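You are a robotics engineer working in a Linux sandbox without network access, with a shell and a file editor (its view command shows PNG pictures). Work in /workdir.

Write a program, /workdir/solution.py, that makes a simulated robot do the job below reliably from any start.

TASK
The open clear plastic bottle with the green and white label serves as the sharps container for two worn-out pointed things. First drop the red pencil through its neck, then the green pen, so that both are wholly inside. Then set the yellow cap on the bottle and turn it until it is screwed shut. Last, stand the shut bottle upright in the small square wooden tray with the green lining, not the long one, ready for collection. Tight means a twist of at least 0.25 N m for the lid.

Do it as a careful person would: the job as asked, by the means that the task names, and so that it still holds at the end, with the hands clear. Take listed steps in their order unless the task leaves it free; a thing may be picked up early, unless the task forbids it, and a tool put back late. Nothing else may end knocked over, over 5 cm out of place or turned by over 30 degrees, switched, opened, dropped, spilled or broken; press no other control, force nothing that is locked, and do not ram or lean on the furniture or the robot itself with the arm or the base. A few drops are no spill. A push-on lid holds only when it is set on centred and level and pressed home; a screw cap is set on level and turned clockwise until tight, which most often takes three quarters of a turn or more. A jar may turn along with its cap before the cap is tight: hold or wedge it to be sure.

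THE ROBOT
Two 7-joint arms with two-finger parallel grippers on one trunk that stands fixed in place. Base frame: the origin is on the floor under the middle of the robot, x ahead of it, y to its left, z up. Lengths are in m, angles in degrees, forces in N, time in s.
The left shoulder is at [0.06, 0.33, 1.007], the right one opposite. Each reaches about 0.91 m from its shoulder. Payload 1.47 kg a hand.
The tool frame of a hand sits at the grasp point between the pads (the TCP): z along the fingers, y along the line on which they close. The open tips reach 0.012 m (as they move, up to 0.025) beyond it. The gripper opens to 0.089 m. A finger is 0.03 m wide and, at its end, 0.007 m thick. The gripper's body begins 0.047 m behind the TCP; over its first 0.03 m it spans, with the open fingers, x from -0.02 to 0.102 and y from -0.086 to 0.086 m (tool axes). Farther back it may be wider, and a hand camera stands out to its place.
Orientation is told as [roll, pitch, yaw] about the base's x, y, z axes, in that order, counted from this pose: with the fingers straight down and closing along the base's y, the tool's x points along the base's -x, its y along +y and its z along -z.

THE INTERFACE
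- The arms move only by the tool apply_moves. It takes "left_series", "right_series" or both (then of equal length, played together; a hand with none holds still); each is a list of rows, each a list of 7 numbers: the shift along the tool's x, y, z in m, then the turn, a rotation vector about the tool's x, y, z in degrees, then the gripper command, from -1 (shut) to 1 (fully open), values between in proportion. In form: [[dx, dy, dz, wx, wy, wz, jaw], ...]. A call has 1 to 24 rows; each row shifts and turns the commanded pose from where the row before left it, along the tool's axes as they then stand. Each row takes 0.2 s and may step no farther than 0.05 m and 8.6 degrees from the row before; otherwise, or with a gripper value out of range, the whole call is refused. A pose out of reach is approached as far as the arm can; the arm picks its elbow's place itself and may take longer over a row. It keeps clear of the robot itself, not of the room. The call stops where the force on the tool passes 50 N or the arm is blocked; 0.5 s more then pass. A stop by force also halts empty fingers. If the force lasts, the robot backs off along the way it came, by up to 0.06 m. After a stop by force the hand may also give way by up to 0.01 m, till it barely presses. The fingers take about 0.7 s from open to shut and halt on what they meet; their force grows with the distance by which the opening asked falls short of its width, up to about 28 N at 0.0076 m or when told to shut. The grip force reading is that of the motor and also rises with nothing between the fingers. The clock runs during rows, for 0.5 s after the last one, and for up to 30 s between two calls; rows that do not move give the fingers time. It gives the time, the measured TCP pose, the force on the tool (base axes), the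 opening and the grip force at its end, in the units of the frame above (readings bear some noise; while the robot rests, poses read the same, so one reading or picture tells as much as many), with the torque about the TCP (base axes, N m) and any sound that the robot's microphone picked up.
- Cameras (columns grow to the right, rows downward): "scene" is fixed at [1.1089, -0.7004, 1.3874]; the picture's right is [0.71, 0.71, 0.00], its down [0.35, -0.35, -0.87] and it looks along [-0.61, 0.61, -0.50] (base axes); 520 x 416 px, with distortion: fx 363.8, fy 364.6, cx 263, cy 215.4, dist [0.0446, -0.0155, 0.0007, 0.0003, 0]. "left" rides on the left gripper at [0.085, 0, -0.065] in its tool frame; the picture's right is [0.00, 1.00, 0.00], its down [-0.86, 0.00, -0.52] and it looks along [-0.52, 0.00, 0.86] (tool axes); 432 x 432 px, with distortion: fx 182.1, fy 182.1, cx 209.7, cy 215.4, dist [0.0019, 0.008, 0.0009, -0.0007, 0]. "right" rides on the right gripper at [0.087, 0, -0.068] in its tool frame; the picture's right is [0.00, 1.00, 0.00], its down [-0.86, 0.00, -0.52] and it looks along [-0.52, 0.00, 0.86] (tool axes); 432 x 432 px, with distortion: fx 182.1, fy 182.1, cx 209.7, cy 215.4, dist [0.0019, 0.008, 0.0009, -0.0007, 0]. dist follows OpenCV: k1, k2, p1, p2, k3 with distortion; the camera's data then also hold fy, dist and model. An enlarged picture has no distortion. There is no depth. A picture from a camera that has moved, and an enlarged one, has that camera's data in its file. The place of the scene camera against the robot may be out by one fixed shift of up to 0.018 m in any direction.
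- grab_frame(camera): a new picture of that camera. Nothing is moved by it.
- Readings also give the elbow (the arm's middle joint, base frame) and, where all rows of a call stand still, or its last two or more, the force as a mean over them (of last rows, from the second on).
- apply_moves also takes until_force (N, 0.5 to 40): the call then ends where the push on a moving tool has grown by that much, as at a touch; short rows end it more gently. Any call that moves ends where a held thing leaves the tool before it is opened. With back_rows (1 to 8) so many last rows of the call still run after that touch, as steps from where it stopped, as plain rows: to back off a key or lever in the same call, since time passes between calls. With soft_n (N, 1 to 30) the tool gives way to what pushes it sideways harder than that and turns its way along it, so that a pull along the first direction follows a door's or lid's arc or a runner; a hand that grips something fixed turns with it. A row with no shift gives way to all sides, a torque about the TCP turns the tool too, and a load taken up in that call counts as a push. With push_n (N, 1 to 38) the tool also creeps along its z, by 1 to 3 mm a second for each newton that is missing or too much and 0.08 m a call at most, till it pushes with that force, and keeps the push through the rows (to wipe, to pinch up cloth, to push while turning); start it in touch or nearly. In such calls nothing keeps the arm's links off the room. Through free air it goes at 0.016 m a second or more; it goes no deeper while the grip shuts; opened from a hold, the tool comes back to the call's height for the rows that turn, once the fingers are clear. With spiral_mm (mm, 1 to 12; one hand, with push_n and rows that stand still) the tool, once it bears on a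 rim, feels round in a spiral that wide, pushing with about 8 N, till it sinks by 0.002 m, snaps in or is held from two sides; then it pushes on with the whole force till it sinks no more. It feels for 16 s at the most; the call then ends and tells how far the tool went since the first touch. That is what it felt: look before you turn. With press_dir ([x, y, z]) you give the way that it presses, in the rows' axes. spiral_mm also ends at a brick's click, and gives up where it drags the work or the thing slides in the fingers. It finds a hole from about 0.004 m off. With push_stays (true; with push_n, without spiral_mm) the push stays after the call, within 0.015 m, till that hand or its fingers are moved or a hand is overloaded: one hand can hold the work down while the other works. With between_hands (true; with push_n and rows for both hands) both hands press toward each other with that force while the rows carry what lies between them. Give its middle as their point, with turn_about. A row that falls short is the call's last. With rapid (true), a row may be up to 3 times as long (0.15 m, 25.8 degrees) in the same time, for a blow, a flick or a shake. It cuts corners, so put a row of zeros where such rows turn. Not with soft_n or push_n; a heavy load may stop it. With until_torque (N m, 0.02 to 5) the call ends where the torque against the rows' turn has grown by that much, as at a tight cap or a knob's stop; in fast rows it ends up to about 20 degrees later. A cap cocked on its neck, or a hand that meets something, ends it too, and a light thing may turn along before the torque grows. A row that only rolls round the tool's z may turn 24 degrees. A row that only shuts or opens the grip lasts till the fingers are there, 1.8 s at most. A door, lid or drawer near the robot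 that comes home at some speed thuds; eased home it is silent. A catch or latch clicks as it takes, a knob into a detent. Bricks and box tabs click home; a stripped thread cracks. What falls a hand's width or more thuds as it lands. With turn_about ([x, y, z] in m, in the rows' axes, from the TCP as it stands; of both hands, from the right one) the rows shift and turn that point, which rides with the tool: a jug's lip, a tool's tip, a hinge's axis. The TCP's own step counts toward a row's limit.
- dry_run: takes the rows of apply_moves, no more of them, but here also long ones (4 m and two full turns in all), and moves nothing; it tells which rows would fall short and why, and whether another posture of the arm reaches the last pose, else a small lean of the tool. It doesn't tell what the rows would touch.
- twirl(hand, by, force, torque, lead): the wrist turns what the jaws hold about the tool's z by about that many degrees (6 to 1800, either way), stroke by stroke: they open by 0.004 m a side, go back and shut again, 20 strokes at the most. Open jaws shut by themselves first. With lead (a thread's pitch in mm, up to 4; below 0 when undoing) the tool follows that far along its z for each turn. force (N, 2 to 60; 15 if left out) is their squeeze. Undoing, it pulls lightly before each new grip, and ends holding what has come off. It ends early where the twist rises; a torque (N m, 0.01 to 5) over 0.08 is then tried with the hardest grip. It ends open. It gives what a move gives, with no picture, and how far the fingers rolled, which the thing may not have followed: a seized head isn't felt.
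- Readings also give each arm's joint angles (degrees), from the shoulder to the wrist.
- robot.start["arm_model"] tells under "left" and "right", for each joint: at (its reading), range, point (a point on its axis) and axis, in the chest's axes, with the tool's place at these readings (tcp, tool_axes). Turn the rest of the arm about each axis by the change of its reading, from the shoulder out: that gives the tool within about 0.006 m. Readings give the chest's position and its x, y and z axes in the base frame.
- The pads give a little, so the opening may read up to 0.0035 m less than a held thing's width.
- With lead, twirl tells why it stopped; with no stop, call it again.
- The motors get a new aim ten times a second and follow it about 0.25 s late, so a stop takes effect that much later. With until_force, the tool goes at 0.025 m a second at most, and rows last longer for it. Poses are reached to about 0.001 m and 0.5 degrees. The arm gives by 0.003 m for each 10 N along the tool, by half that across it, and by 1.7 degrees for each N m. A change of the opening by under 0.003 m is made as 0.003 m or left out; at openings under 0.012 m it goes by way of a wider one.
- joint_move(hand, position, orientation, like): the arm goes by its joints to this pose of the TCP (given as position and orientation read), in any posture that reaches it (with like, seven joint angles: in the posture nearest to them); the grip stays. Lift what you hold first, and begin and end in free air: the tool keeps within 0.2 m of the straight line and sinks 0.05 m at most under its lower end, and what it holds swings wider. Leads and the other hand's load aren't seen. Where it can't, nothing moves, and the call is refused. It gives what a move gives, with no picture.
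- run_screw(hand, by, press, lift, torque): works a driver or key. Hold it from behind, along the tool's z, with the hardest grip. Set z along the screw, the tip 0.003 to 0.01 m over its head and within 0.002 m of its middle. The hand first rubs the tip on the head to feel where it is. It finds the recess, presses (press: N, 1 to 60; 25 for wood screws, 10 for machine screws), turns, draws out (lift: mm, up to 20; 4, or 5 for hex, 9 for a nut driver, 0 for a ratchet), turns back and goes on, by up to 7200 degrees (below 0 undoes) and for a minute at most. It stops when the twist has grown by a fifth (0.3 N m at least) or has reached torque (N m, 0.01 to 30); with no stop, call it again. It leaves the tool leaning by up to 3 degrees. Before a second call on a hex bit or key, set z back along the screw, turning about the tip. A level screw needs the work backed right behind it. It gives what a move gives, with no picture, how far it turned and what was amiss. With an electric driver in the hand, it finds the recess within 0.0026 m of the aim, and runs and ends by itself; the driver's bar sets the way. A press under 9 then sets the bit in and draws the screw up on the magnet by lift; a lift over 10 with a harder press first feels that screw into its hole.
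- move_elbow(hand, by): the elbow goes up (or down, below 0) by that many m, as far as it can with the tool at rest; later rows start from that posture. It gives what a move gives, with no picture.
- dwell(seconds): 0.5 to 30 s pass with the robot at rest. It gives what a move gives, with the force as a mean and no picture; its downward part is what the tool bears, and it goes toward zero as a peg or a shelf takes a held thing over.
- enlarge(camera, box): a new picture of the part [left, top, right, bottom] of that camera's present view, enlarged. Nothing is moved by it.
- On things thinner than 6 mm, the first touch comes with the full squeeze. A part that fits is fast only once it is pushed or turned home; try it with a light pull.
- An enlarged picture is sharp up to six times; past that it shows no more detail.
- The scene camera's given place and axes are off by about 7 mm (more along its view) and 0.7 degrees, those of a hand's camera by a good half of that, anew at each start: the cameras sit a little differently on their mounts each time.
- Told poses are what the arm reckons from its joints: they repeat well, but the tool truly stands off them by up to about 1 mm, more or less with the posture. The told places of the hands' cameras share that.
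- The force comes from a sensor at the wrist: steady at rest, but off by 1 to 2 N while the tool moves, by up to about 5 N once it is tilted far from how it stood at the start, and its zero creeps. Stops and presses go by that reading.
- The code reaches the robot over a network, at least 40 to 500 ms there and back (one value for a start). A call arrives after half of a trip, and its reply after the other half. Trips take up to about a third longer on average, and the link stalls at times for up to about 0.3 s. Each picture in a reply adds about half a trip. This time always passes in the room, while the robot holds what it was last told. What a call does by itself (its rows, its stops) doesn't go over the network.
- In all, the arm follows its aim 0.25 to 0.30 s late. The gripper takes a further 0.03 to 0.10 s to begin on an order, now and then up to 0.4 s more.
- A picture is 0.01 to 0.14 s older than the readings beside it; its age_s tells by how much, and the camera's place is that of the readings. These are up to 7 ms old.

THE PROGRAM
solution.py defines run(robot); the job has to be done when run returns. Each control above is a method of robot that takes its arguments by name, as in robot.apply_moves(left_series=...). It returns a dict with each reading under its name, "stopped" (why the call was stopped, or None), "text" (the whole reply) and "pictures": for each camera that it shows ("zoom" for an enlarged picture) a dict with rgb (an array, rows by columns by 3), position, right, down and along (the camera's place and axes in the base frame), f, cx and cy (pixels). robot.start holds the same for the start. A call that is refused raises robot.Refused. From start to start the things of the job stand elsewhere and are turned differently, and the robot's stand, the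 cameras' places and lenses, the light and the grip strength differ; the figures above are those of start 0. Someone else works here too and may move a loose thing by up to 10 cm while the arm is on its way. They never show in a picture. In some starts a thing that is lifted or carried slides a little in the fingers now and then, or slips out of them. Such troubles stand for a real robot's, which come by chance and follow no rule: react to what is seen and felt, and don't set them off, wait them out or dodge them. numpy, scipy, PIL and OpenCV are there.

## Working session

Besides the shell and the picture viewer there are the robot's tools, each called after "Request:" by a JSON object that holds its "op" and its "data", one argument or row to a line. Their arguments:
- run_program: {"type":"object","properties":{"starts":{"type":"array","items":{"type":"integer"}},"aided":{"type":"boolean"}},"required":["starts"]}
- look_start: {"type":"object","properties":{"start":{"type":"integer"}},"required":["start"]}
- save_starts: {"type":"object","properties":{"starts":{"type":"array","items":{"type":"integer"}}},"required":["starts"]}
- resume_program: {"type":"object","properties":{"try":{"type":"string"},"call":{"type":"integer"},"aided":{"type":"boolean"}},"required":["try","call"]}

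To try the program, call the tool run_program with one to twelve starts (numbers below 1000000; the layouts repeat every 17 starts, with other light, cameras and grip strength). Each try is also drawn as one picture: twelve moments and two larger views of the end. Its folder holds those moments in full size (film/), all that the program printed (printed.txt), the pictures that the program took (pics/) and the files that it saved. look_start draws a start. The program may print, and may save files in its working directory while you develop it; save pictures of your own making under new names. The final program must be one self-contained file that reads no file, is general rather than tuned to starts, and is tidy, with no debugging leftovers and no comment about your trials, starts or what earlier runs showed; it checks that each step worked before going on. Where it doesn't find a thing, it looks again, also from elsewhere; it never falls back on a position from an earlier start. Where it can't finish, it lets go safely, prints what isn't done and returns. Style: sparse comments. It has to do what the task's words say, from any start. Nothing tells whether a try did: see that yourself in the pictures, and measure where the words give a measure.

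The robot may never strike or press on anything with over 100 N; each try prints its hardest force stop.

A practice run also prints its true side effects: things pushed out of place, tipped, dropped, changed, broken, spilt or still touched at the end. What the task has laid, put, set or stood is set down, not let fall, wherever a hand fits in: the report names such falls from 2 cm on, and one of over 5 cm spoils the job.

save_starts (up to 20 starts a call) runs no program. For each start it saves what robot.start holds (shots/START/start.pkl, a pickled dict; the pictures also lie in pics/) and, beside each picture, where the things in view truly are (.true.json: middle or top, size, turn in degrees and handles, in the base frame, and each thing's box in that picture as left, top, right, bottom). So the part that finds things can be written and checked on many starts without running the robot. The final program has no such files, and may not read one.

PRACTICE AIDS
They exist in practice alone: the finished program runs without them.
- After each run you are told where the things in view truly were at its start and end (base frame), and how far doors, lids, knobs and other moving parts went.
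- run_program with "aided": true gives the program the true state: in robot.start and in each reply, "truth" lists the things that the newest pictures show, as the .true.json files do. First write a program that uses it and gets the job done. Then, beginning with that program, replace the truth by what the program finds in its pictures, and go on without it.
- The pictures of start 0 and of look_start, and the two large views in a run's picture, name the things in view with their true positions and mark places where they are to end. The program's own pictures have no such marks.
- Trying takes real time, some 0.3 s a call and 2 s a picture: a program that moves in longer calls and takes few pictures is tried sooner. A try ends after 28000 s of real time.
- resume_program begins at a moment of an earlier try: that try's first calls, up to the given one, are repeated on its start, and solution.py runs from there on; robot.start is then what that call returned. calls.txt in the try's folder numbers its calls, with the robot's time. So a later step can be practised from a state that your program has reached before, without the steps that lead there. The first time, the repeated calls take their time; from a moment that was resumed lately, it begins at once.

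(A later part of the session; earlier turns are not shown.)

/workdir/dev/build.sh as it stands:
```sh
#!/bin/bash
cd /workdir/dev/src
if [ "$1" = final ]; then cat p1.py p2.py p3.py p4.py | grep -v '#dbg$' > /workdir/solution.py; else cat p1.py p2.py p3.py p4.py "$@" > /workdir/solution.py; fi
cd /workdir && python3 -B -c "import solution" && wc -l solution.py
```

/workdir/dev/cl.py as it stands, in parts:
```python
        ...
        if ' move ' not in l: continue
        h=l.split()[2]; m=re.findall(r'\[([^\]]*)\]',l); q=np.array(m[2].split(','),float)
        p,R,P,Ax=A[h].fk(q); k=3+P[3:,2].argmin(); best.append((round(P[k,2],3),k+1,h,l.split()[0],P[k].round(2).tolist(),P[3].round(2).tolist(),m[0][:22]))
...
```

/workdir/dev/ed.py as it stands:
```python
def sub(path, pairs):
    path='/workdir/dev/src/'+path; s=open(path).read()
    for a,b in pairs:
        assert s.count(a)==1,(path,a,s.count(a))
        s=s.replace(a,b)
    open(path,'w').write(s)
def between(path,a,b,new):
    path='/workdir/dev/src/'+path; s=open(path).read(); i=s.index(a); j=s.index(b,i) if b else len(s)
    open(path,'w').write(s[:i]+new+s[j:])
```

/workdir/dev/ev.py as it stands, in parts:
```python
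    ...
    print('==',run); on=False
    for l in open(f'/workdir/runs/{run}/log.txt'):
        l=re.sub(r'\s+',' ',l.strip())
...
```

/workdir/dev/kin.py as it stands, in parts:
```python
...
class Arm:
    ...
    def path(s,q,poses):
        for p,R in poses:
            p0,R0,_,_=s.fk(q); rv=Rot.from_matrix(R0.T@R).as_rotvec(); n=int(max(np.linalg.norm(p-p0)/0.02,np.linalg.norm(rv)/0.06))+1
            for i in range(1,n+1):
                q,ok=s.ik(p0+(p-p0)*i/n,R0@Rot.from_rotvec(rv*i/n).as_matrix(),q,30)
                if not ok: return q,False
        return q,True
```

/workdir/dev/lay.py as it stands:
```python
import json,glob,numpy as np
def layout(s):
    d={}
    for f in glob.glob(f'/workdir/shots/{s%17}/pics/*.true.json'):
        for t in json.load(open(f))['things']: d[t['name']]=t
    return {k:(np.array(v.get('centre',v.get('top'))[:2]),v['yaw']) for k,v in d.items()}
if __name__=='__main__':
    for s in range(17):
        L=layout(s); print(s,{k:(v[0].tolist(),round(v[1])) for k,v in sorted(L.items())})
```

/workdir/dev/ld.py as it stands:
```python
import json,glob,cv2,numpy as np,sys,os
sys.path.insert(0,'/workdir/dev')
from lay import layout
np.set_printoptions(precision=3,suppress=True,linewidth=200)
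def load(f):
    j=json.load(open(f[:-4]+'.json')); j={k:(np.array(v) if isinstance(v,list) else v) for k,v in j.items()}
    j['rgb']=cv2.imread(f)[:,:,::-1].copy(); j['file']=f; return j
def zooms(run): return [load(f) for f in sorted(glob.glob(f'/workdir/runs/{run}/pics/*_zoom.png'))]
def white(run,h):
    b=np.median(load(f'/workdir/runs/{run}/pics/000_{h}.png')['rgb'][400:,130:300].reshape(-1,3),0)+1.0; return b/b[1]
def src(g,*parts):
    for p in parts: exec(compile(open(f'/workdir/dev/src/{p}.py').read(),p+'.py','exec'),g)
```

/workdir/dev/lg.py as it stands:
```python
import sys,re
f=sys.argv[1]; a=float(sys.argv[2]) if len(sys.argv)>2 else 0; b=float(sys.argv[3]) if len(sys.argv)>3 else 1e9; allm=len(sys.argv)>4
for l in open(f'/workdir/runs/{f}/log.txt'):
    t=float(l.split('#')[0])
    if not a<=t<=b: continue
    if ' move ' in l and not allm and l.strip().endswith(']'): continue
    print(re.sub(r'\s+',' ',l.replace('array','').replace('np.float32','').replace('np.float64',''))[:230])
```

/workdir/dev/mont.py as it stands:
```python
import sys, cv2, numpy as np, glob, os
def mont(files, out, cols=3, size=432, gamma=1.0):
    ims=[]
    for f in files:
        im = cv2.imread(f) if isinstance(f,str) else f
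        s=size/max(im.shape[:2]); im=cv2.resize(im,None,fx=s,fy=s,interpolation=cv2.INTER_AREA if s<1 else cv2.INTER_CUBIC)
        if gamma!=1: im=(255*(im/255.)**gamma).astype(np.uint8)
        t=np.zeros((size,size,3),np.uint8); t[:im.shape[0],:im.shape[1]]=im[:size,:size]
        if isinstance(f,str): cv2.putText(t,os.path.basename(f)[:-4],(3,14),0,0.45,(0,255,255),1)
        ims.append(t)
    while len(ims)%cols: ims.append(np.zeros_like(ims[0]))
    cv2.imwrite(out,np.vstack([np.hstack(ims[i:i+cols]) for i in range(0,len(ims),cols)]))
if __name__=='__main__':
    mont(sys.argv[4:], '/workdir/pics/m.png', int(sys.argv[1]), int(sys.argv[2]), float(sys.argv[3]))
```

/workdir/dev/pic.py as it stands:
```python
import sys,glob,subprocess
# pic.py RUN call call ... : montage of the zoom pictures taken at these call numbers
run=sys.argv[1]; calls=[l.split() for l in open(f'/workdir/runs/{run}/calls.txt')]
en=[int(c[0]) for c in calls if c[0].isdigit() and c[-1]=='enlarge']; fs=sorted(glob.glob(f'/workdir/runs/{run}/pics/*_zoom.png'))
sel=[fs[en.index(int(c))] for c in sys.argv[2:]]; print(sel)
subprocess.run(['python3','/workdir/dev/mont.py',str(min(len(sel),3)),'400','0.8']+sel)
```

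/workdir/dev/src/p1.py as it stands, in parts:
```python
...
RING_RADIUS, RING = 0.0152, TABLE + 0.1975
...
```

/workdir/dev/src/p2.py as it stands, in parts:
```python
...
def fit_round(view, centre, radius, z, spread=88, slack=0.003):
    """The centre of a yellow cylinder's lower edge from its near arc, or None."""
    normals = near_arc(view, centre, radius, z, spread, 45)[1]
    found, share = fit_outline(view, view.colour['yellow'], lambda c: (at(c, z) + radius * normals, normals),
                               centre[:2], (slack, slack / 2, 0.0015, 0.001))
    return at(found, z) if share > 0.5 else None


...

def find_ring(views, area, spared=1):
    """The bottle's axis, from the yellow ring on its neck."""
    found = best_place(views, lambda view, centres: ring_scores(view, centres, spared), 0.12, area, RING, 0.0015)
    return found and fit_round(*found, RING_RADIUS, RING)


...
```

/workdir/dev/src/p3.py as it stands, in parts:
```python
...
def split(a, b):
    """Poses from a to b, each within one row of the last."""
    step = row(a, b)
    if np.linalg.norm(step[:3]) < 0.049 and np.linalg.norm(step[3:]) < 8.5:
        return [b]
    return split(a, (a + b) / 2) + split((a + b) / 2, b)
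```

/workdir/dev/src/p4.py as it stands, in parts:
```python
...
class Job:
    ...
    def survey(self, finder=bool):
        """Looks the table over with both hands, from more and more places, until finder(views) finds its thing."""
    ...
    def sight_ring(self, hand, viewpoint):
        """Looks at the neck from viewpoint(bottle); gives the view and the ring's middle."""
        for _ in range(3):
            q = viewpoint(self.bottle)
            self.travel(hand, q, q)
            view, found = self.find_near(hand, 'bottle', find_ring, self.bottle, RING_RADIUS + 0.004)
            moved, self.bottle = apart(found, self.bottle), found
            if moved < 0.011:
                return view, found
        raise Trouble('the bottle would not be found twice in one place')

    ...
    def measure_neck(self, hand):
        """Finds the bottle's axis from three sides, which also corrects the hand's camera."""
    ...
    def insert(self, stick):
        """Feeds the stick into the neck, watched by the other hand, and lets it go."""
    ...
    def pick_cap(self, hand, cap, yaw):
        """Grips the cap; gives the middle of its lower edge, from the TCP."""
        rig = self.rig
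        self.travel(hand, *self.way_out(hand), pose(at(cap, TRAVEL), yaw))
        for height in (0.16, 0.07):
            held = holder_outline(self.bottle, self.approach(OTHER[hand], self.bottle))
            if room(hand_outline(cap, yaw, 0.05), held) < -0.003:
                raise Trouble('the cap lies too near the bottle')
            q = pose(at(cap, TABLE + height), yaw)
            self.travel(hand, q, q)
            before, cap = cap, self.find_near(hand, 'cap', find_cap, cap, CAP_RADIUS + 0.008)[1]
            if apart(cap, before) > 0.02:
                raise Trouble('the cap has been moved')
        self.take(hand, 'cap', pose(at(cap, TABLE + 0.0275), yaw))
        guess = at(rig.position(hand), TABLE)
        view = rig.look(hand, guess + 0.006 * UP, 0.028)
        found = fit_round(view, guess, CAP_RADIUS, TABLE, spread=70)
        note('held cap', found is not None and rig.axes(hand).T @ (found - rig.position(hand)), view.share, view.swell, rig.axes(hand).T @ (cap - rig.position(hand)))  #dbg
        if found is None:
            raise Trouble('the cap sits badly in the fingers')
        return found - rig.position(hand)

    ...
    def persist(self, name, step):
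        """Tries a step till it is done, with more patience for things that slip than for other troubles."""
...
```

Request:
{"op": "run_program", "data": {
  "starts": [71,72,73,74,75,76,77,78,79,80,81,82]
}}

```text
start 71: the program ran to its end; ended at 373 s after 186 calls; force stops 0; side effects: none; picture: runs/019_start71/film.png
truly, at the start (base frame, m): pencil middle [0.453, -0.109, 0.754], turned 94.0 degrees; water bottle middle [0.671, 0.021, 0.856], turned -32.0 degrees; pen middle [0.511, -0.358, 0.755], turned 167.0 degrees; weighing tray top [0.622, 0.256, 0.755], turned 2.0 degrees
truly, at the end (base frame, m): pencil middle [0.622, 0.259, 0.845], turned -27.0 degrees; water bottle middle [0.624, 0.257, 0.861], turned -31.0 degrees; pen middle [0.62, 0.245, 0.829], turned 102.0 degrees; weighing tray top [0.622, 0.256, 0.755], turned 3.0 degrees; lid middle [0.624, 0.257, 0.965], turned 10.0 degrees
truly, parts that move: clock rocker turns from -6 (shut) to 6 (open) degrees: -6 at the start, -6 to -6 on the way, -6 at the end; clock minutes button slides from 0 (shut) to 3 (open) mm: -0 at the start, -0 to -0 on the way, -0 at the end; clock start button slides from 0 (shut) to 3 (open) mm: -0 at the start, -0 to -0 on the way, -0 at the end; clock reset button slides from 0 (shut) to 3 (open) mm: -0 at the start, -0 to -0 on the way, -0 at the end; clock power switch slides from 0 (shut) to 14 (open) mm: 14 at the start, 14 to 14 on the way, 14 at the end; kitchen scale tare button slides from 0 (shut) to 2 (open) mm: -0 at the start, -0 to -0 on the way, -0 at the end; ink pad lid turns from 0 (shut) to 130 (open) degrees: -0 at the start, -0 to -0 on the way, -0 at the end; battery lid turns from 0 (shut) to 88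 (open) degrees: -0 at the start, -0 to -0 on the way, -0 at the end

start 72: the program ran to its end; ended at 492 s after 270 calls; force stops 0; side effects: none; picture: runs/019_start72/film.png
truly, at the start (base frame, m): pencil middle [0.636, -0.103, 0.754], turned 36.0 degrees; water bottle middle [0.536, 0.136, 0.856], turned 37.0 degrees; pen middle [0.523, -0.178, 0.755], turned 100.0 degrees; weighing tray top [0.521, 0.304, 0.755], turned 10.0 degrees
truly, at the end (base frame, m): pencil middle [0.525, 0.298, 0.845], turned 94.0 degrees; water bottle middle [0.524, 0.303, 0.861], turned 36.0 degrees; pen middle [0.513, 0.302, 0.829], turned 52.0 degrees; weighing tray top [0.521, 0.304, 0.755], turned 10.0 degrees; lid middle [0.524, 0.303, 0.965], turned 10.0 degrees; weighing tray middle [0.521, 0.304, 0.758], turned 10.0 degrees
truly, parts that move: clock rocker turns from -6 (shut) to 6 (open) degrees: -6 at the start, -6 to -6 on the way, -6 at the end; clock start button slides from 0 (shut) to 3 (open) mm: -0 at the start, -0 to -0 on the way, -0 at the end; clock minutes button slides from 0 (shut) to 3 (open) mm: -0 at the start, -0 to -0 on the way, -0 at the end; clock reset button slides from 0 (shut) to 3 (open) mm: -0 at the start, -0 to -0 on the way, -0 at the end; kitchen scale tare button slides from 0 (shut) to 2 (open) mm: -0 at the start, -0 to -0 on the way, -0 at the end; clock power switch slides from 0 (shut) to 14 (open) mm: 14 at the start, 14 to 14 on the way, 14 at the end; battery lid turns from 0 (shut) to 88 (open) degrees: -0 at the start, -0 to -0 on the way, -0 at the end; battery lid catch slides from 0 (shut) to 9 (open) mm: 0 at the start, 0 to 0 on the way, 0 at the end
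Could not drop the pen in: the pen was no longer where it had been seen.
Could not drop the pen in: stopped in row 4 (right hand): the held thing left the tool.
Could not stand the bottle in the tray: the bottle was no longer where it had been seen.

start 73: the program ran to its end; ended at 340 s after 187 calls; force stops 0; side effects: none; picture: runs/019_start73/film.png
truly, at the start (base frame, m): pencil middle [0.564, -0.176, 0.754], turned 108.0 degrees; water bottle middle [0.636, -0.034, 0.856], turned 36.0 degrees; pen middle [0.595, -0.5, 0.755], turned -135.0 degrees; weighing tray top [0.583, 0.226, 0.755], turned 31.0 degrees
truly, at the end (base frame, m): pencil middle [0.579, 0.224, 0.845], turned 30.0 degrees; water bottle middle [0.584, 0.225, 0.861], turned 34.0 degrees; pen middle [0.588, 0.231, 0.828], turned -79.0 degrees; weighing tray top [0.583, 0.226, 0.755], turned 31.0 degrees; lid middle [0.584, 0.225, 0.965], turned 12.0 degrees
truly, parts that move: clock rocker turns from -6 (shut) to 6 (open) degrees: -6 at the start, -6 to -6 on the way, -6 at the end; clock minutes button slides from 0 (shut) to 3 (open) mm: -0 at the start, -0 to -0 on the way, -0 at the end; clock start button slides from 0 (shut) to 3 (open) mm: -0 at the start, -0 to -0 on the way, -0 at the end; clock reset button slides from 0 (shut) to 3 (open) mm: -0 at the start, -0 to -0 on the way, -0 at the end; clock power switch slides from 0 (shut) to 14 (open) mm: 14 at the start, 14 to 14 on the way, 14 at the end; battery lid turns from 0 (shut) to 88 (open) degrees: -0 at the start, -0 to -0 on the way, -0 at the end; battery lid catch slides from 0 (shut) to 9 (open) mm: 0 at the start, 0 to 0 on the way, 0 at the end; ink pad lid turns from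 0 (shut) to 130 (open) degrees: -0 at the start, -0 to -0 on the way, -0 at the end

start 74: the program ran to its end; ended at 252 s after 150 calls; force stops 0; side effects: none; picture: runs/019_start74/film.png
truly, at the start (base frame, m): pencil middle [0.586, -0.14, 0.754], turned 79.0 degrees; water bottle middle [0.624, 0.058, 0.856], turned -41.0 degrees; pen middle [0.712, -0.195, 0.755], turned -85.0 degrees; weighing tray top [0.785, 0.108, 0.755], turned -79.0 degrees
truly, at the end (base frame, m): pencil middle [0.793, 0.106, 0.845], turned 131.0 degrees; water bottle middle [0.789, 0.108, 0.862], turned -42.0 degrees; pen middle [0.789, 0.118, 0.828], turned -150.0 degrees; weighing tray top [0.785, 0.108, 0.755], turned -79.0 degrees
truly, parts that move: clock minutes button slides from 0 (shut) to 3 (open) mm: -0 at the start, -0 to -0 on the way, -0 at the end; clock start button slides from 0 (shut) to 3 (open) mm: -0 at the start, -0 to -0 on the way, -0 at the end; clock rocker turns from -6 (shut) to 6 (open) degrees: -6 at the start, -6 to -6 on the way, -6 at the end; clock reset button slides from 0 (shut) to 3 (open) mm: -0 at the start, -0 to -0 on the way, -0 at the end; clock power switch slides from 0 (shut) to 14 (open) mm: 14 at the start, 14 to 14 on the way, 14 at the end; battery lid turns from 0 (shut) to 88 (open) degrees: -0 at the start, -0 to -0 on the way, -0 at the end; battery lid catch slides from 0 (shut) to 9 (open) mm: 0 at the start, 0 to 0 on the way, 0 at the end; ink pad lid turns from 0 (shut) to 130 (open) degrees: -0 at the start, -0 to -0 on the way, -0 at the end

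start 75: the program ran to its end; ended at 262 s after 153 calls; force stops 0; side effects: none; picture: runs/019_start75/film.png
truly, at the start (base frame, m): pencil middle [0.65, -0.119, 0.754], turned 100.0 degrees; water bottle middle [0.524, 0.022, 0.856], turned -62.0 degrees; pen middle [0.573, -0.432, 0.755], turned -51.0 degrees; weighing tray top [0.581, 0.299, 0.755], turned 8.0 degrees
truly, at the end (base frame, m): pencil middle [0.58, 0.303, 0.845], turned -25.0 degrees; water bottle middle [0.584, 0.299, 0.861], turned -63.0 degrees; pen middle [0.587, 0.295, 0.827], turned -148.0 degrees; weighing tray top [0.581, 0.299, 0.755], turned 8.0 degrees; lid middle [0.584, 0.299, 0.965], turned 10.0 degrees; weighing tray middle [0.581, 0.299, 0.758], turned 8.0 degrees
truly, parts that move: clock rocker turns from -6 (shut) to 6 (open) degrees: -6 at the start, -6 to -6 on the way, -6 at the end; clock start button slides from 0 (shut) to 3 (open) mm: -0 at the start, -0 to -0 on the way, -0 at the end; clock minutes button slides from 0 (shut) to 3 (open) mm: -0 at the start, -0 to -0 on the way, -0 at the end; clock reset button slides from 0 (shut) to 3 (open) mm: -0 at the start, -0 to -0 on the way, -0 at the end; clock power switch slides from 0 (shut) to 14 (open) mm: 14 at the start, 14 to 14 on the way, 14 at the end; battery lid catch slides from 0 (shut) to 9 (open) mm: 0 at the start, 0 to 0 on the way, 0 at the end; battery lid turns from 0 (shut) to 88 (open) degrees: -0 at the start, -0 to -0 on the way, -0 at the end; ink pad lid turns from 0 (shut) to 130 (open) degrees: -0 at the start, -0 to -0 on the way, -0 at the end

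start 76: the program ran to its end; ended at 365 s after 190 calls; force stops 0; side effects: none; picture: runs/019_start76/film.png
truly, at the start (base frame, m): pencil middle [0.534, -0.012, 0.754], turned 57.0 degrees; water bottle middle [0.68, -0.008, 0.856], turned -171.0 degrees; pen middle [0.581, -0.126, 0.755], turned -173.0 degrees; weighing tray top [0.572, 0.337, 0.755], turned 30.0 degrees
truly, at the end (base frame, m): pencil middle [0.576, 0.335, 0.845], turned 140.0 degrees; water bottle middle [0.571, 0.336, 0.861], turned -173.0 degrees; pen middle [0.56, 0.337, 0.828], turned -38.0 degrees; weighing tray top [0.572, 0.337, 0.755], turned 30.0 degrees; lid middle [0.571, 0.336, 0.965], turned 10.0 degrees; weighing tray middle [0.572, 0.337, 0.758], turned 30.0 degrees
truly, parts that move: clock rocker turns from -6 (shut) to 6 (open) degrees: -6 at the start, -6 to -6 on the way, -6 at the end; clock reset button slides from 0 (shut) to 3 (open) mm: -0 at the start, -0 to -0 on the way, -0 at the end; clock start button slides from 0 (shut) to 3 (open) mm: -0 at the start, -0 to -0 on the way, -0 at the end; clock power switch slides from 0 (shut) to 14 (open) mm: 14 at the start, 14 to 14 on the way, 14 at the end; clock minutes button slides from 0 (shut) to 3 (open) mm: -0 at the start, -0 to -0 on the way, -0 at the end; battery lid turns from 0 (shut) to 88 (open) degrees: -0 at the start, -0 to -0 on the way, -0 at the end; battery lid catch slides from 0 (shut) to 9 (open) mm: 0 at the start, 0 to 0 on the way, 0 at the end

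start 77: the program ran to its end; ended at 411 s after 242 calls; force stops 0; side effects: none; picture: runs/019_start77/film.png
truly, at the start (base frame, m): pencil middle [0.549, -0.186, 0.754], turned -129.0 degrees; water bottle middle [0.575, 0.104, 0.856], turned 174.0 degrees; pen middle [0.53, -0.091, 0.755], turned -178.0 degrees; weighing tray top [0.546, 0.302, 0.755], turned -109.0 degrees
truly, at the end (base frame, m): pencil middle [0.551, 0.298, 0.845], turned 109.0 degrees; water bottle middle [0.548, 0.302, 0.861], turned 170.0 degrees; pen middle [0.541, 0.301, 0.825], turned 92.0 degrees; weighing tray top [0.546, 0.302, 0.755], turned -109.0 degrees; lid middle [0.548, 0.302, 0.965], turned 8.0 degrees; weighing tray middle [0.546, 0.302, 0.758], turned -109.0 degrees
truly, parts that move: clock rocker turns from -6 (shut) to 6 (open) degrees: -6 at the start, -6 to -6 on the way, -6 at the end; clock start button slides from 0 (shut) to 3 (open) mm: -0 at the start, -0 to -0 on the way, -0 at the end; clock minutes button slides from 0 (shut) to 3 (open) mm: -0 at the start, -0 to -0 on the way, -0 at the end; clock reset button slides from 0 (shut) to 3 (open) mm: -0 at the start, -0 to -0 on the way, -0 at the end; clock power switch slides from 0 (shut) to 14 (open) mm: 14 at the start, 14 to 14 on the way, 14 at the end; battery lid turns from 0 (shut) to 88 (open) degrees: -0 at the start, -0 to -0 on the way, -0 at the end; battery lid catch slides from 0 (shut) to 9 (open) mm: 0 at the start, 0 to 0 on the way, 0 at the end; ink pad lid turns from 0 (shut) to 130 (open) degrees: -0 at the start, -0 to -0 on the way, -0 at the end
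Could not drop the pen in: stopped in row 6 (right hand): the held thing left the tool.
Could not drop the pen in: stopped in row 4 (right hand): the held thing left the tool.

start 78: the program ran to its end; ended at 519 s after 284 calls; force stops 0; side effects: none; picture: runs/019_start78/film.png
truly, at the start (base frame, m): pencil middle [0.668, -0.166, 0.754], turned 86.0 degrees; water bottle middle [0.551, -0.07, 0.856], turned 99.0 degrees; pen middle [0.524, -0.321, 0.755], turned -17.0 degrees; weighing tray top [0.64, 0.351, 0.755], turned 76.0 degrees
truly, at the end (base frame, m): pencil middle [0.635, 0.35, 0.845], turned 49.0 degrees; water bottle middle [0.64, 0.353, 0.861], turned 98.0 degrees; pen middle [0.639, 0.362, 0.829], turned -56.0 degrees; weighing tray top [0.64, 0.351, 0.755], turned 76.0 degrees; lid middle [0.64, 0.353, 0.965], turned 10.0 degrees; weighing tray middle [0.64, 0.351, 0.758], turned 76.0 degrees
truly, parts that move: clock rocker turns from -6 (shut) to 6 (open) degrees: -6 at the start, -6 to -6 on the way, -6 at the end; clock start button slides from 0 (shut) to 3 (open) mm: -0 at the start, -0 to -0 on the way, -0 at the end; clock minutes button slides from 0 (shut) to 3 (open) mm: -0 at the start, -0 to -0 on the way, -0 at the end; clock reset button slides from 0 (shut) to 3 (open) mm: -0 at the start, -0 to -0 on the way, -0 at the end; battery lid turns from 0 (shut) to 88 (open) degrees: -0 at the start, -0 to -0 on the way, -0 at the end; clock power switch slides from 0 (shut) to 14 (open) mm: 14 at the start, 14 to 14 on the way, 14 at the end; battery lid catch slides from 0 (shut) to 9 (open) mm: 0 at the start, 0 to 0 on the way, 0 at the end; ink pad lid turns from 0 (shut) to 130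 (open) degrees: -0 at the start, -0 to -0 on the way, -0 at the end
Could not drop the pencil in: stopped in row 5 (right hand): the held thing left the tool.
Could not drop the pencil in: stopped in row 6 (right hand): the held thing left the tool.
Could not drop the pen in: the pen was no longer where it had been seen.

start 79: the program ran to its end; ended at 375 s after 216 calls; force stops 0; side effects: none; picture: runs/019_start79/film.png
truly, at the start (base frame, m): pencil middle [0.634, -0.031, 0.754], turned 91.0 degrees; water bottle middle [0.563, -0.049, 0.856], turned 59.0 degrees; pen middle [0.658, -0.509, 0.755], turned 14.0 degrees; weighing tray top [0.639, 0.199, 0.755], turned 94.0 degrees
truly, at the end (base frame, m): pencil middle [0.645, 0.195, 0.845], turned 112.0 degrees; water bottle middle [0.64, 0.198, 0.861], turned 58.0 degrees; pen middle [0.632, 0.202, 0.828], turned -74.0 degrees; weighing tray top [0.639, 0.199, 0.755], turned 94.0 degrees; lid middle [0.64, 0.198, 0.965], turned 8.0 degrees
truly, parts that move: clock rocker turns from -6 (shut) to 6 (open) degrees: -6 at the start, -6 to -6 on the way, -6 at the end; clock minutes button slides from 0 (shut) to 3 (open) mm: -0 at the start, -0 to -0 on the way, -0 at the end; clock start button slides from 0 (shut) to 3 (open) mm: -0 at the start, -0 to -0 on the way, -0 at the end; clock reset button slides from 0 (shut) to 3 (open) mm: -0 at the start, -0 to -0 on the way, -0 at the end; battery lid turns from 0 (shut) to 88 (open) degrees: -0 at the start, -0 to -0 on the way, -0 at the end; battery lid catch slides from 0 (shut) to 9 (open) mm: 0 at the start, 0 to 0 on the way, 0 at the end; ink pad lid turns from 0 (shut) to 130 (open) degrees: -0 at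 the start, -0 to -0 on the way, -0 at the end
Could not drop the pencil in: the pencil is not in the fingers.

start 80: the program ran to its end; ended at 274 s after 154 calls; force stops 0; side effects: none; picture: runs/019_start80/film.png
truly, at the start (base frame, m): pencil middle [0.601, -0.116, 0.754], turned -105.0 degrees; water bottle middle [0.612, 0.02, 0.856], turned -101.0 degrees; pen middle [0.723, -0.114, 0.755], turned 86.0 degrees; weighing tray top [0.705, 0.202, 0.755], turned -175.0 degrees
truly, at the end (base frame, m): pencil middle [0.709, 0.201, 0.845], turned 134.0 degrees; water bottle middle [0.705, 0.201, 0.861], turned -100.0 degrees; pen middle [0.698, 0.197, 0.828], turned 92.0 degrees; weighing tray top [0.705, 0.202, 0.755], turned -175.0 degrees; lid middle [0.705, 0.201, 0.965], turned 8.0 degrees
truly, parts that move: clock minutes button slides from 0 (shut) to 3 (open) mm: -0 at the start, -0 to -0 on the way, -0 at the end; clock start button slides from 0 (shut) to 3 (open) mm: -0 at the start, -0 to -0 on the way, -0 at the end; clock rocker turns from -6 (shut) to 6 (open) degrees: -6 at the start, -6 to -6 on the way, -6 at the end; battery lid turns from 0 (shut) to 88 (open) degrees: -0 at the start, -0 to -0 on the way, -0 at the end; clock reset button slides from 0 (shut) to 3 (open) mm: -0 at the start, -0 to -0 on the way, -0 at the end; kitchen scale tare button slides from 0 (shut) to 2 (open) mm: -0 at the start, -0 to -0 on the way, -0 at the end; clock power switch slides from 0 (shut) to 14 (open) mm: 14 at the start, 14 to 14 on the way, 14 at the end; battery lid catch slides from 0 (shut) to 9 (open) mm: 0 at the start, 0 to 0 on the way, 0 at the end

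start 81: the program ran to its end; ended at 438 s after 225 calls; force stops 0; side effects: none; picture: runs/019_start81/film.png
truly, at the start (base frame, m): pencil middle [0.514, -0.29, 0.754], turned -77.0 degrees; water bottle middle [0.613, -0.138, 0.856], turned -178.0 degrees; pen middle [0.659, -0.353, 0.755], turned -37.0 degrees; weighing tray top [0.595, 0.368, 0.755], turned 167.0 degrees
truly, at the end (base frame, m): pencil middle [0.594, 0.372, 0.845], turned -100.0 degrees; water bottle middle [0.595, 0.366, 0.861], turned -179.0 degrees; pen middle [0.605, 0.374, 0.829], turned -104.0 degrees; weighing tray top [0.595, 0.368, 0.755], turned 167.0 degrees; lid middle [0.596, 0.366, 0.965], turned 9.0 degrees; weighing tray middle [0.595, 0.368, 0.758], turned 167.0 degrees
truly, parts that move: clock rocker turns from -6 (shut) to 6 (open) degrees: -6 at the start, -6 to -6 on the way, -6 at the end; clock minutes button slides from 0 (shut) to 3 (open) mm: -0 at the start, -0 to -0 on the way, -0 at the end; clock start button slides from 0 (shut) to 3 (open) mm: -0 at the start, -0 to -0 on the way, -0 at the end; clock reset button slides from 0 (shut) to 3 (open) mm: -0 at the start, -0 to -0 on the way, -0 at the end; clock power switch slides from 0 (shut) to 14 (open) mm: 14 at the start, 14 to 14 on the way, 14 at the end; battery lid turns from 0 (shut) to 88 (open) degrees: -0 at the start, -0 to -0 on the way, -0 at the end; battery lid catch slides from 0 (shut) to 9 (open) mm: 0 at the start, 0 to 0 on the way, 0 at the end; ink pad lid turns from 0 (shut) to 130 (open) degrees: -0 at the start, -0 to -0 on the way, -0 at the end
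Could not drop the pen in: the pen was no longer where it had been seen.

start 82: the program ran to its end; ended at 362 s after 186 calls; force stops 0; side effects: none; picture: runs/019_start82/film.png
truly, at the start (base frame, m): pencil middle [0.553, -0.075, 0.754], turned -108.0 degrees; water bottle middle [0.732, 0.171, 0.856], turned 127.0 degrees; pen middle [0.623, -0.323, 0.755], turned -102.0 degrees; weighing tray top [0.651, 0.315, 0.755], turned 118.0 degrees
truly, at the end (base frame, m): pencil middle [0.652, 0.309, 0.845], turned 92.0 degrees; water bottle middle [0.651, 0.314, 0.861], turned 127.0 degrees; pen middle [0.658, 0.318, 0.828], turned 155.0 degrees; weighing tray top [0.651, 0.315, 0.755], turned 118.0 degrees; lid middle [0.651, 0.314, 0.965], turned 7.0 degrees
truly, parts that move: clock rocker turns from -6 (shut) to 6 (open) degrees: -6 at the start, -6 to -6 on the way, -6 at the end; clock reset button slides from 0 (shut) to 3 (open) mm: -0 at the start, -0 to -0 on the way, -0 at the end; clock start button slides from 0 (shut) to 3 (open) mm: -0 at the start, -0 to -0 on the way, -0 at the end; clock power switch slides from 0 (shut) to 14 (open) mm: 14 at the start, 14 to 14 on the way, 14 at the end; ink pad lid turns from 0 (shut) to 130 (open) degrees: -0 at the start, -0 to -0 on the way, -0 at the end; clock minutes button slides from 0 (shut) to 3 (open) mm: -0 at the start, -0 to -0 on the way, -0 at the end; battery lid turns from 0 (shut) to 88 (open) degrees: -0 at the start, -0 to -0 on the way, -0 at the end; battery lid catch slides from 0 (shut) to 9 (open) mm: 0 at the start, 0 to 0 on the way, 0 at the end
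```

```bash
cd /workdir; cat > dev/sum.sh <<'E'
for d in runs/$1_start*; do echo "${d#runs/}: short $(grep -c SHORT $d/log.txt) hold $(grep ' hold ' $d/log.txt | cut -d' ' -f3 | tr '\n' ' ') spirals $(grep -c ' spiral ' $d/log.txt) twist $(grep ' turn ' $d/log.txt | tail -1 | sed 's/.*, \([-0-9.]*\)\] .*/\1/') near-miss $(grep ' near ' $d/log.txt | grep -c None) last: $(tail -1 $d/log.txt | cut -c1-60)"; done
E
bash dev/sum.sh 019; python3 dev/lg.py 019_start72 | grep -A25 "DONE screw" | cut -c1-200; grep -h " near .*None" runs/019_*/log.txt runs/018_*/log.txt | cut -c1-150
```

```text
019_start71: short 0 hold 0.0609 0.0609 0.0605  spirals 1 twist 0.39 near-miss 0 last: 372.7#186 DONE stand the bottle in the tray
019_start72: short 0 hold 0.0596 0.0596 0.0596  spirals 0 twist 0.39 near-miss 2 last: 492.2#270 DONE stand the bottle in the tray
019_start73: short 0 hold 0.0607 0.0607 0.0605  spirals 0 twist 0.36 near-miss 0 last: 339.9#187 DONE stand the bottle in the tray
019_start74: short 0 hold 0.0617 0.0617 0.0617  spirals 0 twist 0.39 near-miss 0 last: 251.6#150 DONE stand the bottle in the tray
019_start75: short 0 hold 0.0592 0.0592 0.0609  spirals 1 twist 0.38 near-miss 0 last: 261.7#153 DONE stand the bottle in the tray
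019_start76: short 0 hold 0.0603 0.0608 0.0601  spirals 0 twist 0.38 near-miss 1 last: 365.1#190 DONE stand the bottle in the tray
019_start77: short 0 hold 0.0616 0.0616 0.0616  spirals 0 twist 0.41 near-miss 0 last: 410.4#242 DONE stand the bottle in the tray
019_start78: short 0 hold 0.0605 0.0605 0.0592  spirals 0 twist 0.36 near-miss 0 last: 518.7#284 DONE stand the bottle in the tray
019_start79: short 0 hold 0.06 0.06 0.0605  spirals 0 twist 0.39 near-miss 1 last: 374.9#216 DONE stand the bottle in the tray
019_start80: short 0 hold 0.0612 0.0612 0.0612  spirals 0 twist 0.4 near-miss 0 last: 273.5#154 DONE stand the bottle in the tray
019_start81: short 0 hold 0.0608 0.0612 0.06  spirals 0 twist 0.38 near-miss 0 last: 438.0#225 DONE stand the bottle in the tray
019_start82: short 0 hold 0.0608 0.0608 0.0598  spirals 0 twist 0.41 near-miss 1 last: 361.9#186 DONE stand the bottle in the tray
427.5#227 DONE screw the cap on 
431.6#230 near left tray 0.012 [0.5216 0.3024 0.755 ] (([0.5203]), (0.6243409395217894), (0.0)) 1.0 0.0006279492671825377 
434.4#232 near left bottle 0.012 None (([0.4108]), (0.49299681186676025), (0.0)) 0.4444444444444444 0.00206975291445513 
434.4#233 near left bottle 0.028 None (([0.4188]), (0.5026001930236816), (0.0)) 0.4222222222222222 0.0017660289641319785 
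434.4#233 TROUBLE stand the bottle in the tray the bottle was no longer where it had been seen 
461.8#254 survey [0.5979 0.0472 0.9475] (([0.3706, 0.285 , 0.3425, 0.232 , 0.3747, 0. ]), (1.6798518389463424), (0.1775489687919617)) 
470.4#257 near left tray 0.012 [0.5214 0.3023 0.755 ] (([0.3706, 0.285 , 0.3425, 0.232 , 0.3747, 0. ]), (1.6798518389463424), (0.1775489687919617)) 1.0 0.0006005382213677687 
473.3#259 near left bottle 0.012 [0.5991 0.0499 0.9475] (([0.4135]), (0.49625841379165647), (0.0)) 0.9777777777777777 0.000903865268064037 
480.6#263 took neck 0.0312 [-0. -0.0002 0.0007 0.1185 -0.0771 0.0683] [-0.1, -0.2, 0.5] 
486.8#265 move left [0.518, 0.304, 0.963, 152.281, 10.623, -5.582] rows 8 miss [0.9, 0.0, 5.7, -0.1, 0.0, 0.1] j [-13, -9, 14, 130, 10, 49, -33] stopped in row 8 (left hand): the force on the tool cha
486.8#265 set down 0.0007496383882589263 0.0312 [ 0.0009 0. 0.0007 -0.071 0.039 0.074 ] [-0.1, -0.2, 0.9] 
489.6#268 near left bottle 0.012 [0.5211 0.3039 0.9475] (([0.4707]), (0.564788818359375), (0.0)) 0.9333333333333333 0.001639032193057111 
492.2#270 DONE stand the bottle in the tray 
434.4#232 near left bottle 0.012 None (array([0.4108]), np.float64(0.49299681186676025), np.float64(0.0)) 0.4444444444444444 0.00206975291445513
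434.4#233 near left bottle 0.028 None (array([0.4188]), np.float64(0.5026001930236816), np.float64(0.0)) 0.4222222222222222 0.0017660289641319785
22.4#14 near left bottle 0.012 None (array([0.0159]), np.float64(0.0), np.float64(0.0)) 0 0
371.8#213 near left bottle 0.012 None (array([0.4749]), np.float64(0.5698290824890138), np.float64(0.0)) 0.4222222222222222 0.002402850527507206
221.2#111 near left bottle 0.012 None (array([0.1094]), np.float64(0.0), np.float64(0.0)) 0 0
```

```bash
cd /workdir; python3 dev/pic.py 019_start72 232 233 259 268; grep -n " near .*None" runs/019_start{76,79,82}/log.txt | cut -c1-70; grep -h -A1 " near .*None" runs/019_start{76,79,82}/log.txt | cut -c1-170
```

```text
['/workdir/runs/019_start72/pics/270_zoom.png', '/workdir/runs/019_start72/pics/271_zoom.png', '/workdir/runs/019_start72/pics/299_zoom.png', '/workdir/runs/019_start72/pics/308_zoom.png']
runs/019_start76/log.txt:9:22.4#14 near left bottle 0.012 None (array(
runs/019_start79/log.txt:209:371.8#213 near left bottle 0.012 None (ar
runs/019_start82/log.txt:111:221.2#111 near left bottle 0.012 None (ar
22.4#14 near left bottle 0.012 None (array([0.0159]), np.float64(0.0), np.float64(0.0)) 0 0
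22.4#15 near left bottle 0.028 [ 0.6799 -0.0027  0.9475] (array([0.404]), np.float64(0.4847613573074341), np.float64(0.0)) 0.8444444444444444 0.0008186544407049047
--
371.8#213 near left bottle 0.012 None (array([0.4749]), np.float64(0.5698290824890138), np.float64(0.0)) 0.4222222222222222 0.002402850527507206
371.8#214 near left bottle 0.028 [0.6371 0.1975 0.9475] (array([0.4766]), np.float64(0.5719503164291382), np.float64(0.0)) 0.9111111111111111 0.001626852269089433
--
221.2#111 near left bottle 0.012 None (array([0.1094]), np.float64(0.0), np.float64(0.0)) 0 0
221.2#112 near left bottle 0.028 [0.7372 0.1715 0.9475] (array([0.3514]), np.float64(0.42170054912567134), np.float64(0.0)) 0.8444444444444444 0.0014234852381571736
```

View /workdir/pics/m.png

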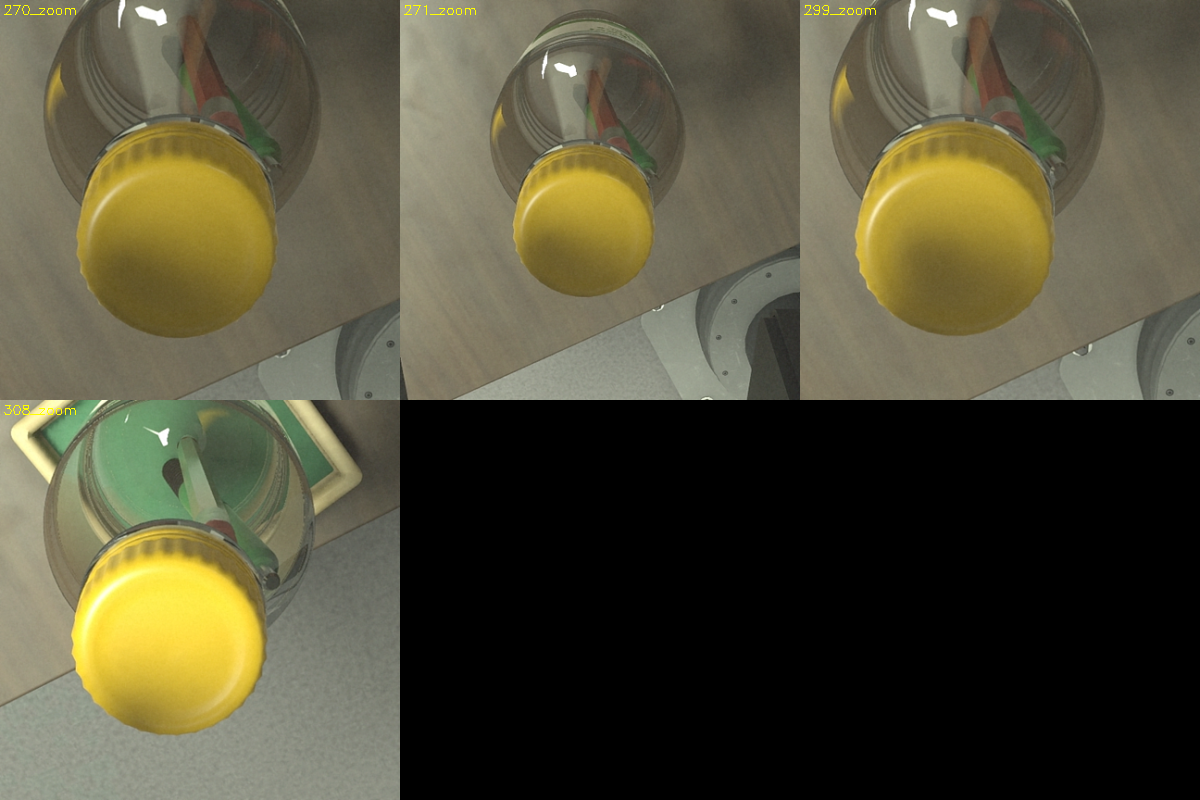

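```bash
cd /workdir/dev; cat > t12.py <<'E'
from ld import *
import re
g={}; src(g,'p1','p2')
T={71:(0.624,0.257),72:(0.524,0.303),73:(0.584,0.225),74:(0.789,0.108),75:(0.584,0.299),76:(0.571,0.336),77:(0.548,0.302),78:(0.640,0.353),79:(0.640,0.198),80:(0.705,0.201),81:(0.595,0.366),82:(0.651,0.314)}
vec=lambda s:np.array(s.replace(',',' ').split(),float)
np.set_printoptions(precision=1,sign=' ',floatmode='fixed')
for s,t in T.items():
    run=f'019_start{s}'; L=open(f'/workdir/runs/{run}/log.txt').read().split('\n')
    l=[x for x in L if ' near ' in x and ' bottle ' in x][-1]; h=l.split()[2]; n=int(l.split('#')[1].split()[0])
    c=[x for x in L if f'calib {h}' in x][-1]; m=re.findall(r'\[([^\]]*)\]',c); mount=np.r_[vec(m[0])*1e-3,np.radians(vec(m[1]))]
    calls=[x.split() for x in open(f'/workdir/runs/{run}/calls.txt')]; en=[int(c[0]) for c in calls if c[0].isdigit() and c[-1]=='enlarge']
    f=sorted(glob.glob(f'/workdir/runs/{run}/pics/*_zoom.png'))[en.index(n)]
    v=g['View'](load(f),mount,white(run,h)); t=np.r_[t,0.9525]; d=(v.eye-t)[:2]; d/=np.linalg.norm(d); R=np.array([d,[-d[1],d[0]]])
    o=f'{s} '
    for sp in (88,65,50):
        r=g['fit_round'](v,t+[0.001,-0.001,0],g['RING_RADIUS'],0.9525,spread=sp)
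        o+=f"| {sp}: {'None' if r is None else R@(r-t)[:2]*1e3} {v.share:.2f} {v.swell*1e3:.1f} "
    tr=vec(re.findall(r'\[([^\]]*)\]',[x for x in L if ' tray 0.0' in x][-1])[0])
    print(o,'| end-aim',R@(t-tr)[:2]*1e3)
E
python3 t12.py
```

```text
71 | 88: [-0.1 -0.3] 0.78 1.5 | 65: [ 0.3 -0.3] 0.67 1.1 | 50: [ 1.3 -0.4] 0.67 0.4  | end-aim [-1.6  1.5]
72 | 88: [-1.2 -0.8] 0.96 1.2 | 65: [-1.1 -0.7] 0.93 1.1 | 50: [-1.1 -0.9] 0.91 1.1  | end-aim [ 1.8  2.0]
73 | 88: [-0.3 -0.2] 0.80 1.0 | 65: [-0.4 -0.4] 0.84 1.2 | 50: [ 0.2 -0.4] 0.82 0.7  | end-aim [-0.3 -0.1]
74 | 88: [-2.0  1.5] 0.73 1.7 | 65: [-1.2  1.7] 0.76 1.0 | 50: [-0.1  1.9] 0.84 -0.1  | end-aim [ 2.9  0.2]
75 | 88: [-1.7  2.0] 0.96 1.2 | 65: [-1.6  2.1] 0.91 1.2 | 50: [-1.6  2.0] 0.93 1.1  | end-aim [ 1.1 -1.9]
76 | 88: [-0.8  1.2] 0.93 1.3 | 65: [-0.9  1.2] 0.89 1.4 | 50: [-1.0  1.2] 0.87 1.4  | end-aim [-1.4 -3.6]
77 | 88: [-3.0 -0.1] 0.91 1.3 | 65: [-2.9  0.0] 0.87 1.2 | 50: [-3.1 -0.1] 0.87 1.4  | end-aim [ 2.4  0.2]
78 | 88: [-2.1  0.4] 0.89 1.2 | 65: [-1.9  0.4] 0.82 1.1 | 50: [-1.9  0.5] 0.76 1.1  | end-aim [ 1.3  1.0]
79 | 88: [-0.9 -1.1] 0.91 1.1 | 65: [-1.0 -1.2] 0.89 1.2 | 50: [-0.6 -1.0] 0.84 0.8  | end-aim [ 0.5  0.3]
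80 | 88: [-3.0  0.9] 0.80 1.3 | 65: [-2.0  0.9] 0.76 0.8 | 50: [-1.6  1.1] 0.73 0.3  | end-aim [ 2.7 -0.8]
81 | 88: [-1.0  1.6] 0.93 1.1 | 65: [-1.0  1.6] 0.96 1.0 | 50: [-1.2  1.6] 1.00 1.3  | end-aim [ 1.0 -1.6]
82 | 88: [ 0.1  0.3] 0.89 1.6 | 65: [ 0.0  0.3] 0.87 1.7 | 50: [-0.3  0.3] 0.82 2.0  | end-aim [-0.2 -0.8]
```

```bash
cd /workdir; python3 - <<'E'
import sys; sys.path.insert(0,'dev')
from ed import *
sub('p2.py',[('''    return found and fit_round(*found, RING_RADIUS, RING)
''','''    centre = found and fit_round(*found, RING_RADIUS, RING)
    # The cap, once on, hides the sides of the arc.
    return fit_round(*found, RING_RADIUS, RING, spread=55) if found and centre is None else centre
''')])
E
cat > dev/t13.py <<'E'
from ld import *
import re
g={}; src(g,'p1','p2')
vec=lambda s:np.array(s.replace(',',' ').split(),float)
for s,n,c in ((72,232,(0.598,0.05)),(72,233,(0.598,0.05)),(72,259,(0.598,0.05)),(79,213,(0.64,0.198))):
    run=f'019_start{s}'; L=open(f'/workdir/runs/{run}/log.txt').read().split('\n'); h='left'
    m=re.findall(r'\[([^\]]*)\]',[x for x in L if f'calib {h}' in x][-1]); mount=np.r_[vec(m[0])*1e-3,np.radians(vec(m[1]))]
    calls=[x.split() for x in open(f'/workdir/runs/{run}/calls.txt')]; en=[int(c[0]) for c in calls if c[0].isdigit() and c[-1]=='enlarge']
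    v=g['View'](load(sorted(glob.glob(f'/workdir/runs/{run}/pics/*_zoom.png'))[en.index(n)]),mount,white(run,h))
    print(s,n,g['find_ring']([v],g['around'](c,0.012))*1e3,v.share,v.swell)
E
(cd dev; python3 t13.py)
cat > dev/src/x_cap.py <<'E'


def run(robot):
    job = Job(robot)
    job.survey()
    job.measure_neck('left')
    job.persist('screw the cap on', job.screw_cap_on) and job.persist('stand the bottle in the tray', job.stand_in_tray)
E
dev/build.sh x_cap.py
```

```text
72 232 [599.1393  49.9317 947.5   ] 0.9555555555555556 0.0009311666650742558
72 233 [598.9291  50.169  947.5   ] 0.8444444444444444 0.0010900429228772907
72 259 [599.0905  49.8731 947.5   ] 0.9555555555555556 0.000900843593312198
79 213 [637.2389 197.3705 947.5   ] 0.9555555555555556 0.0015337926060617416
1221 solution.py
```

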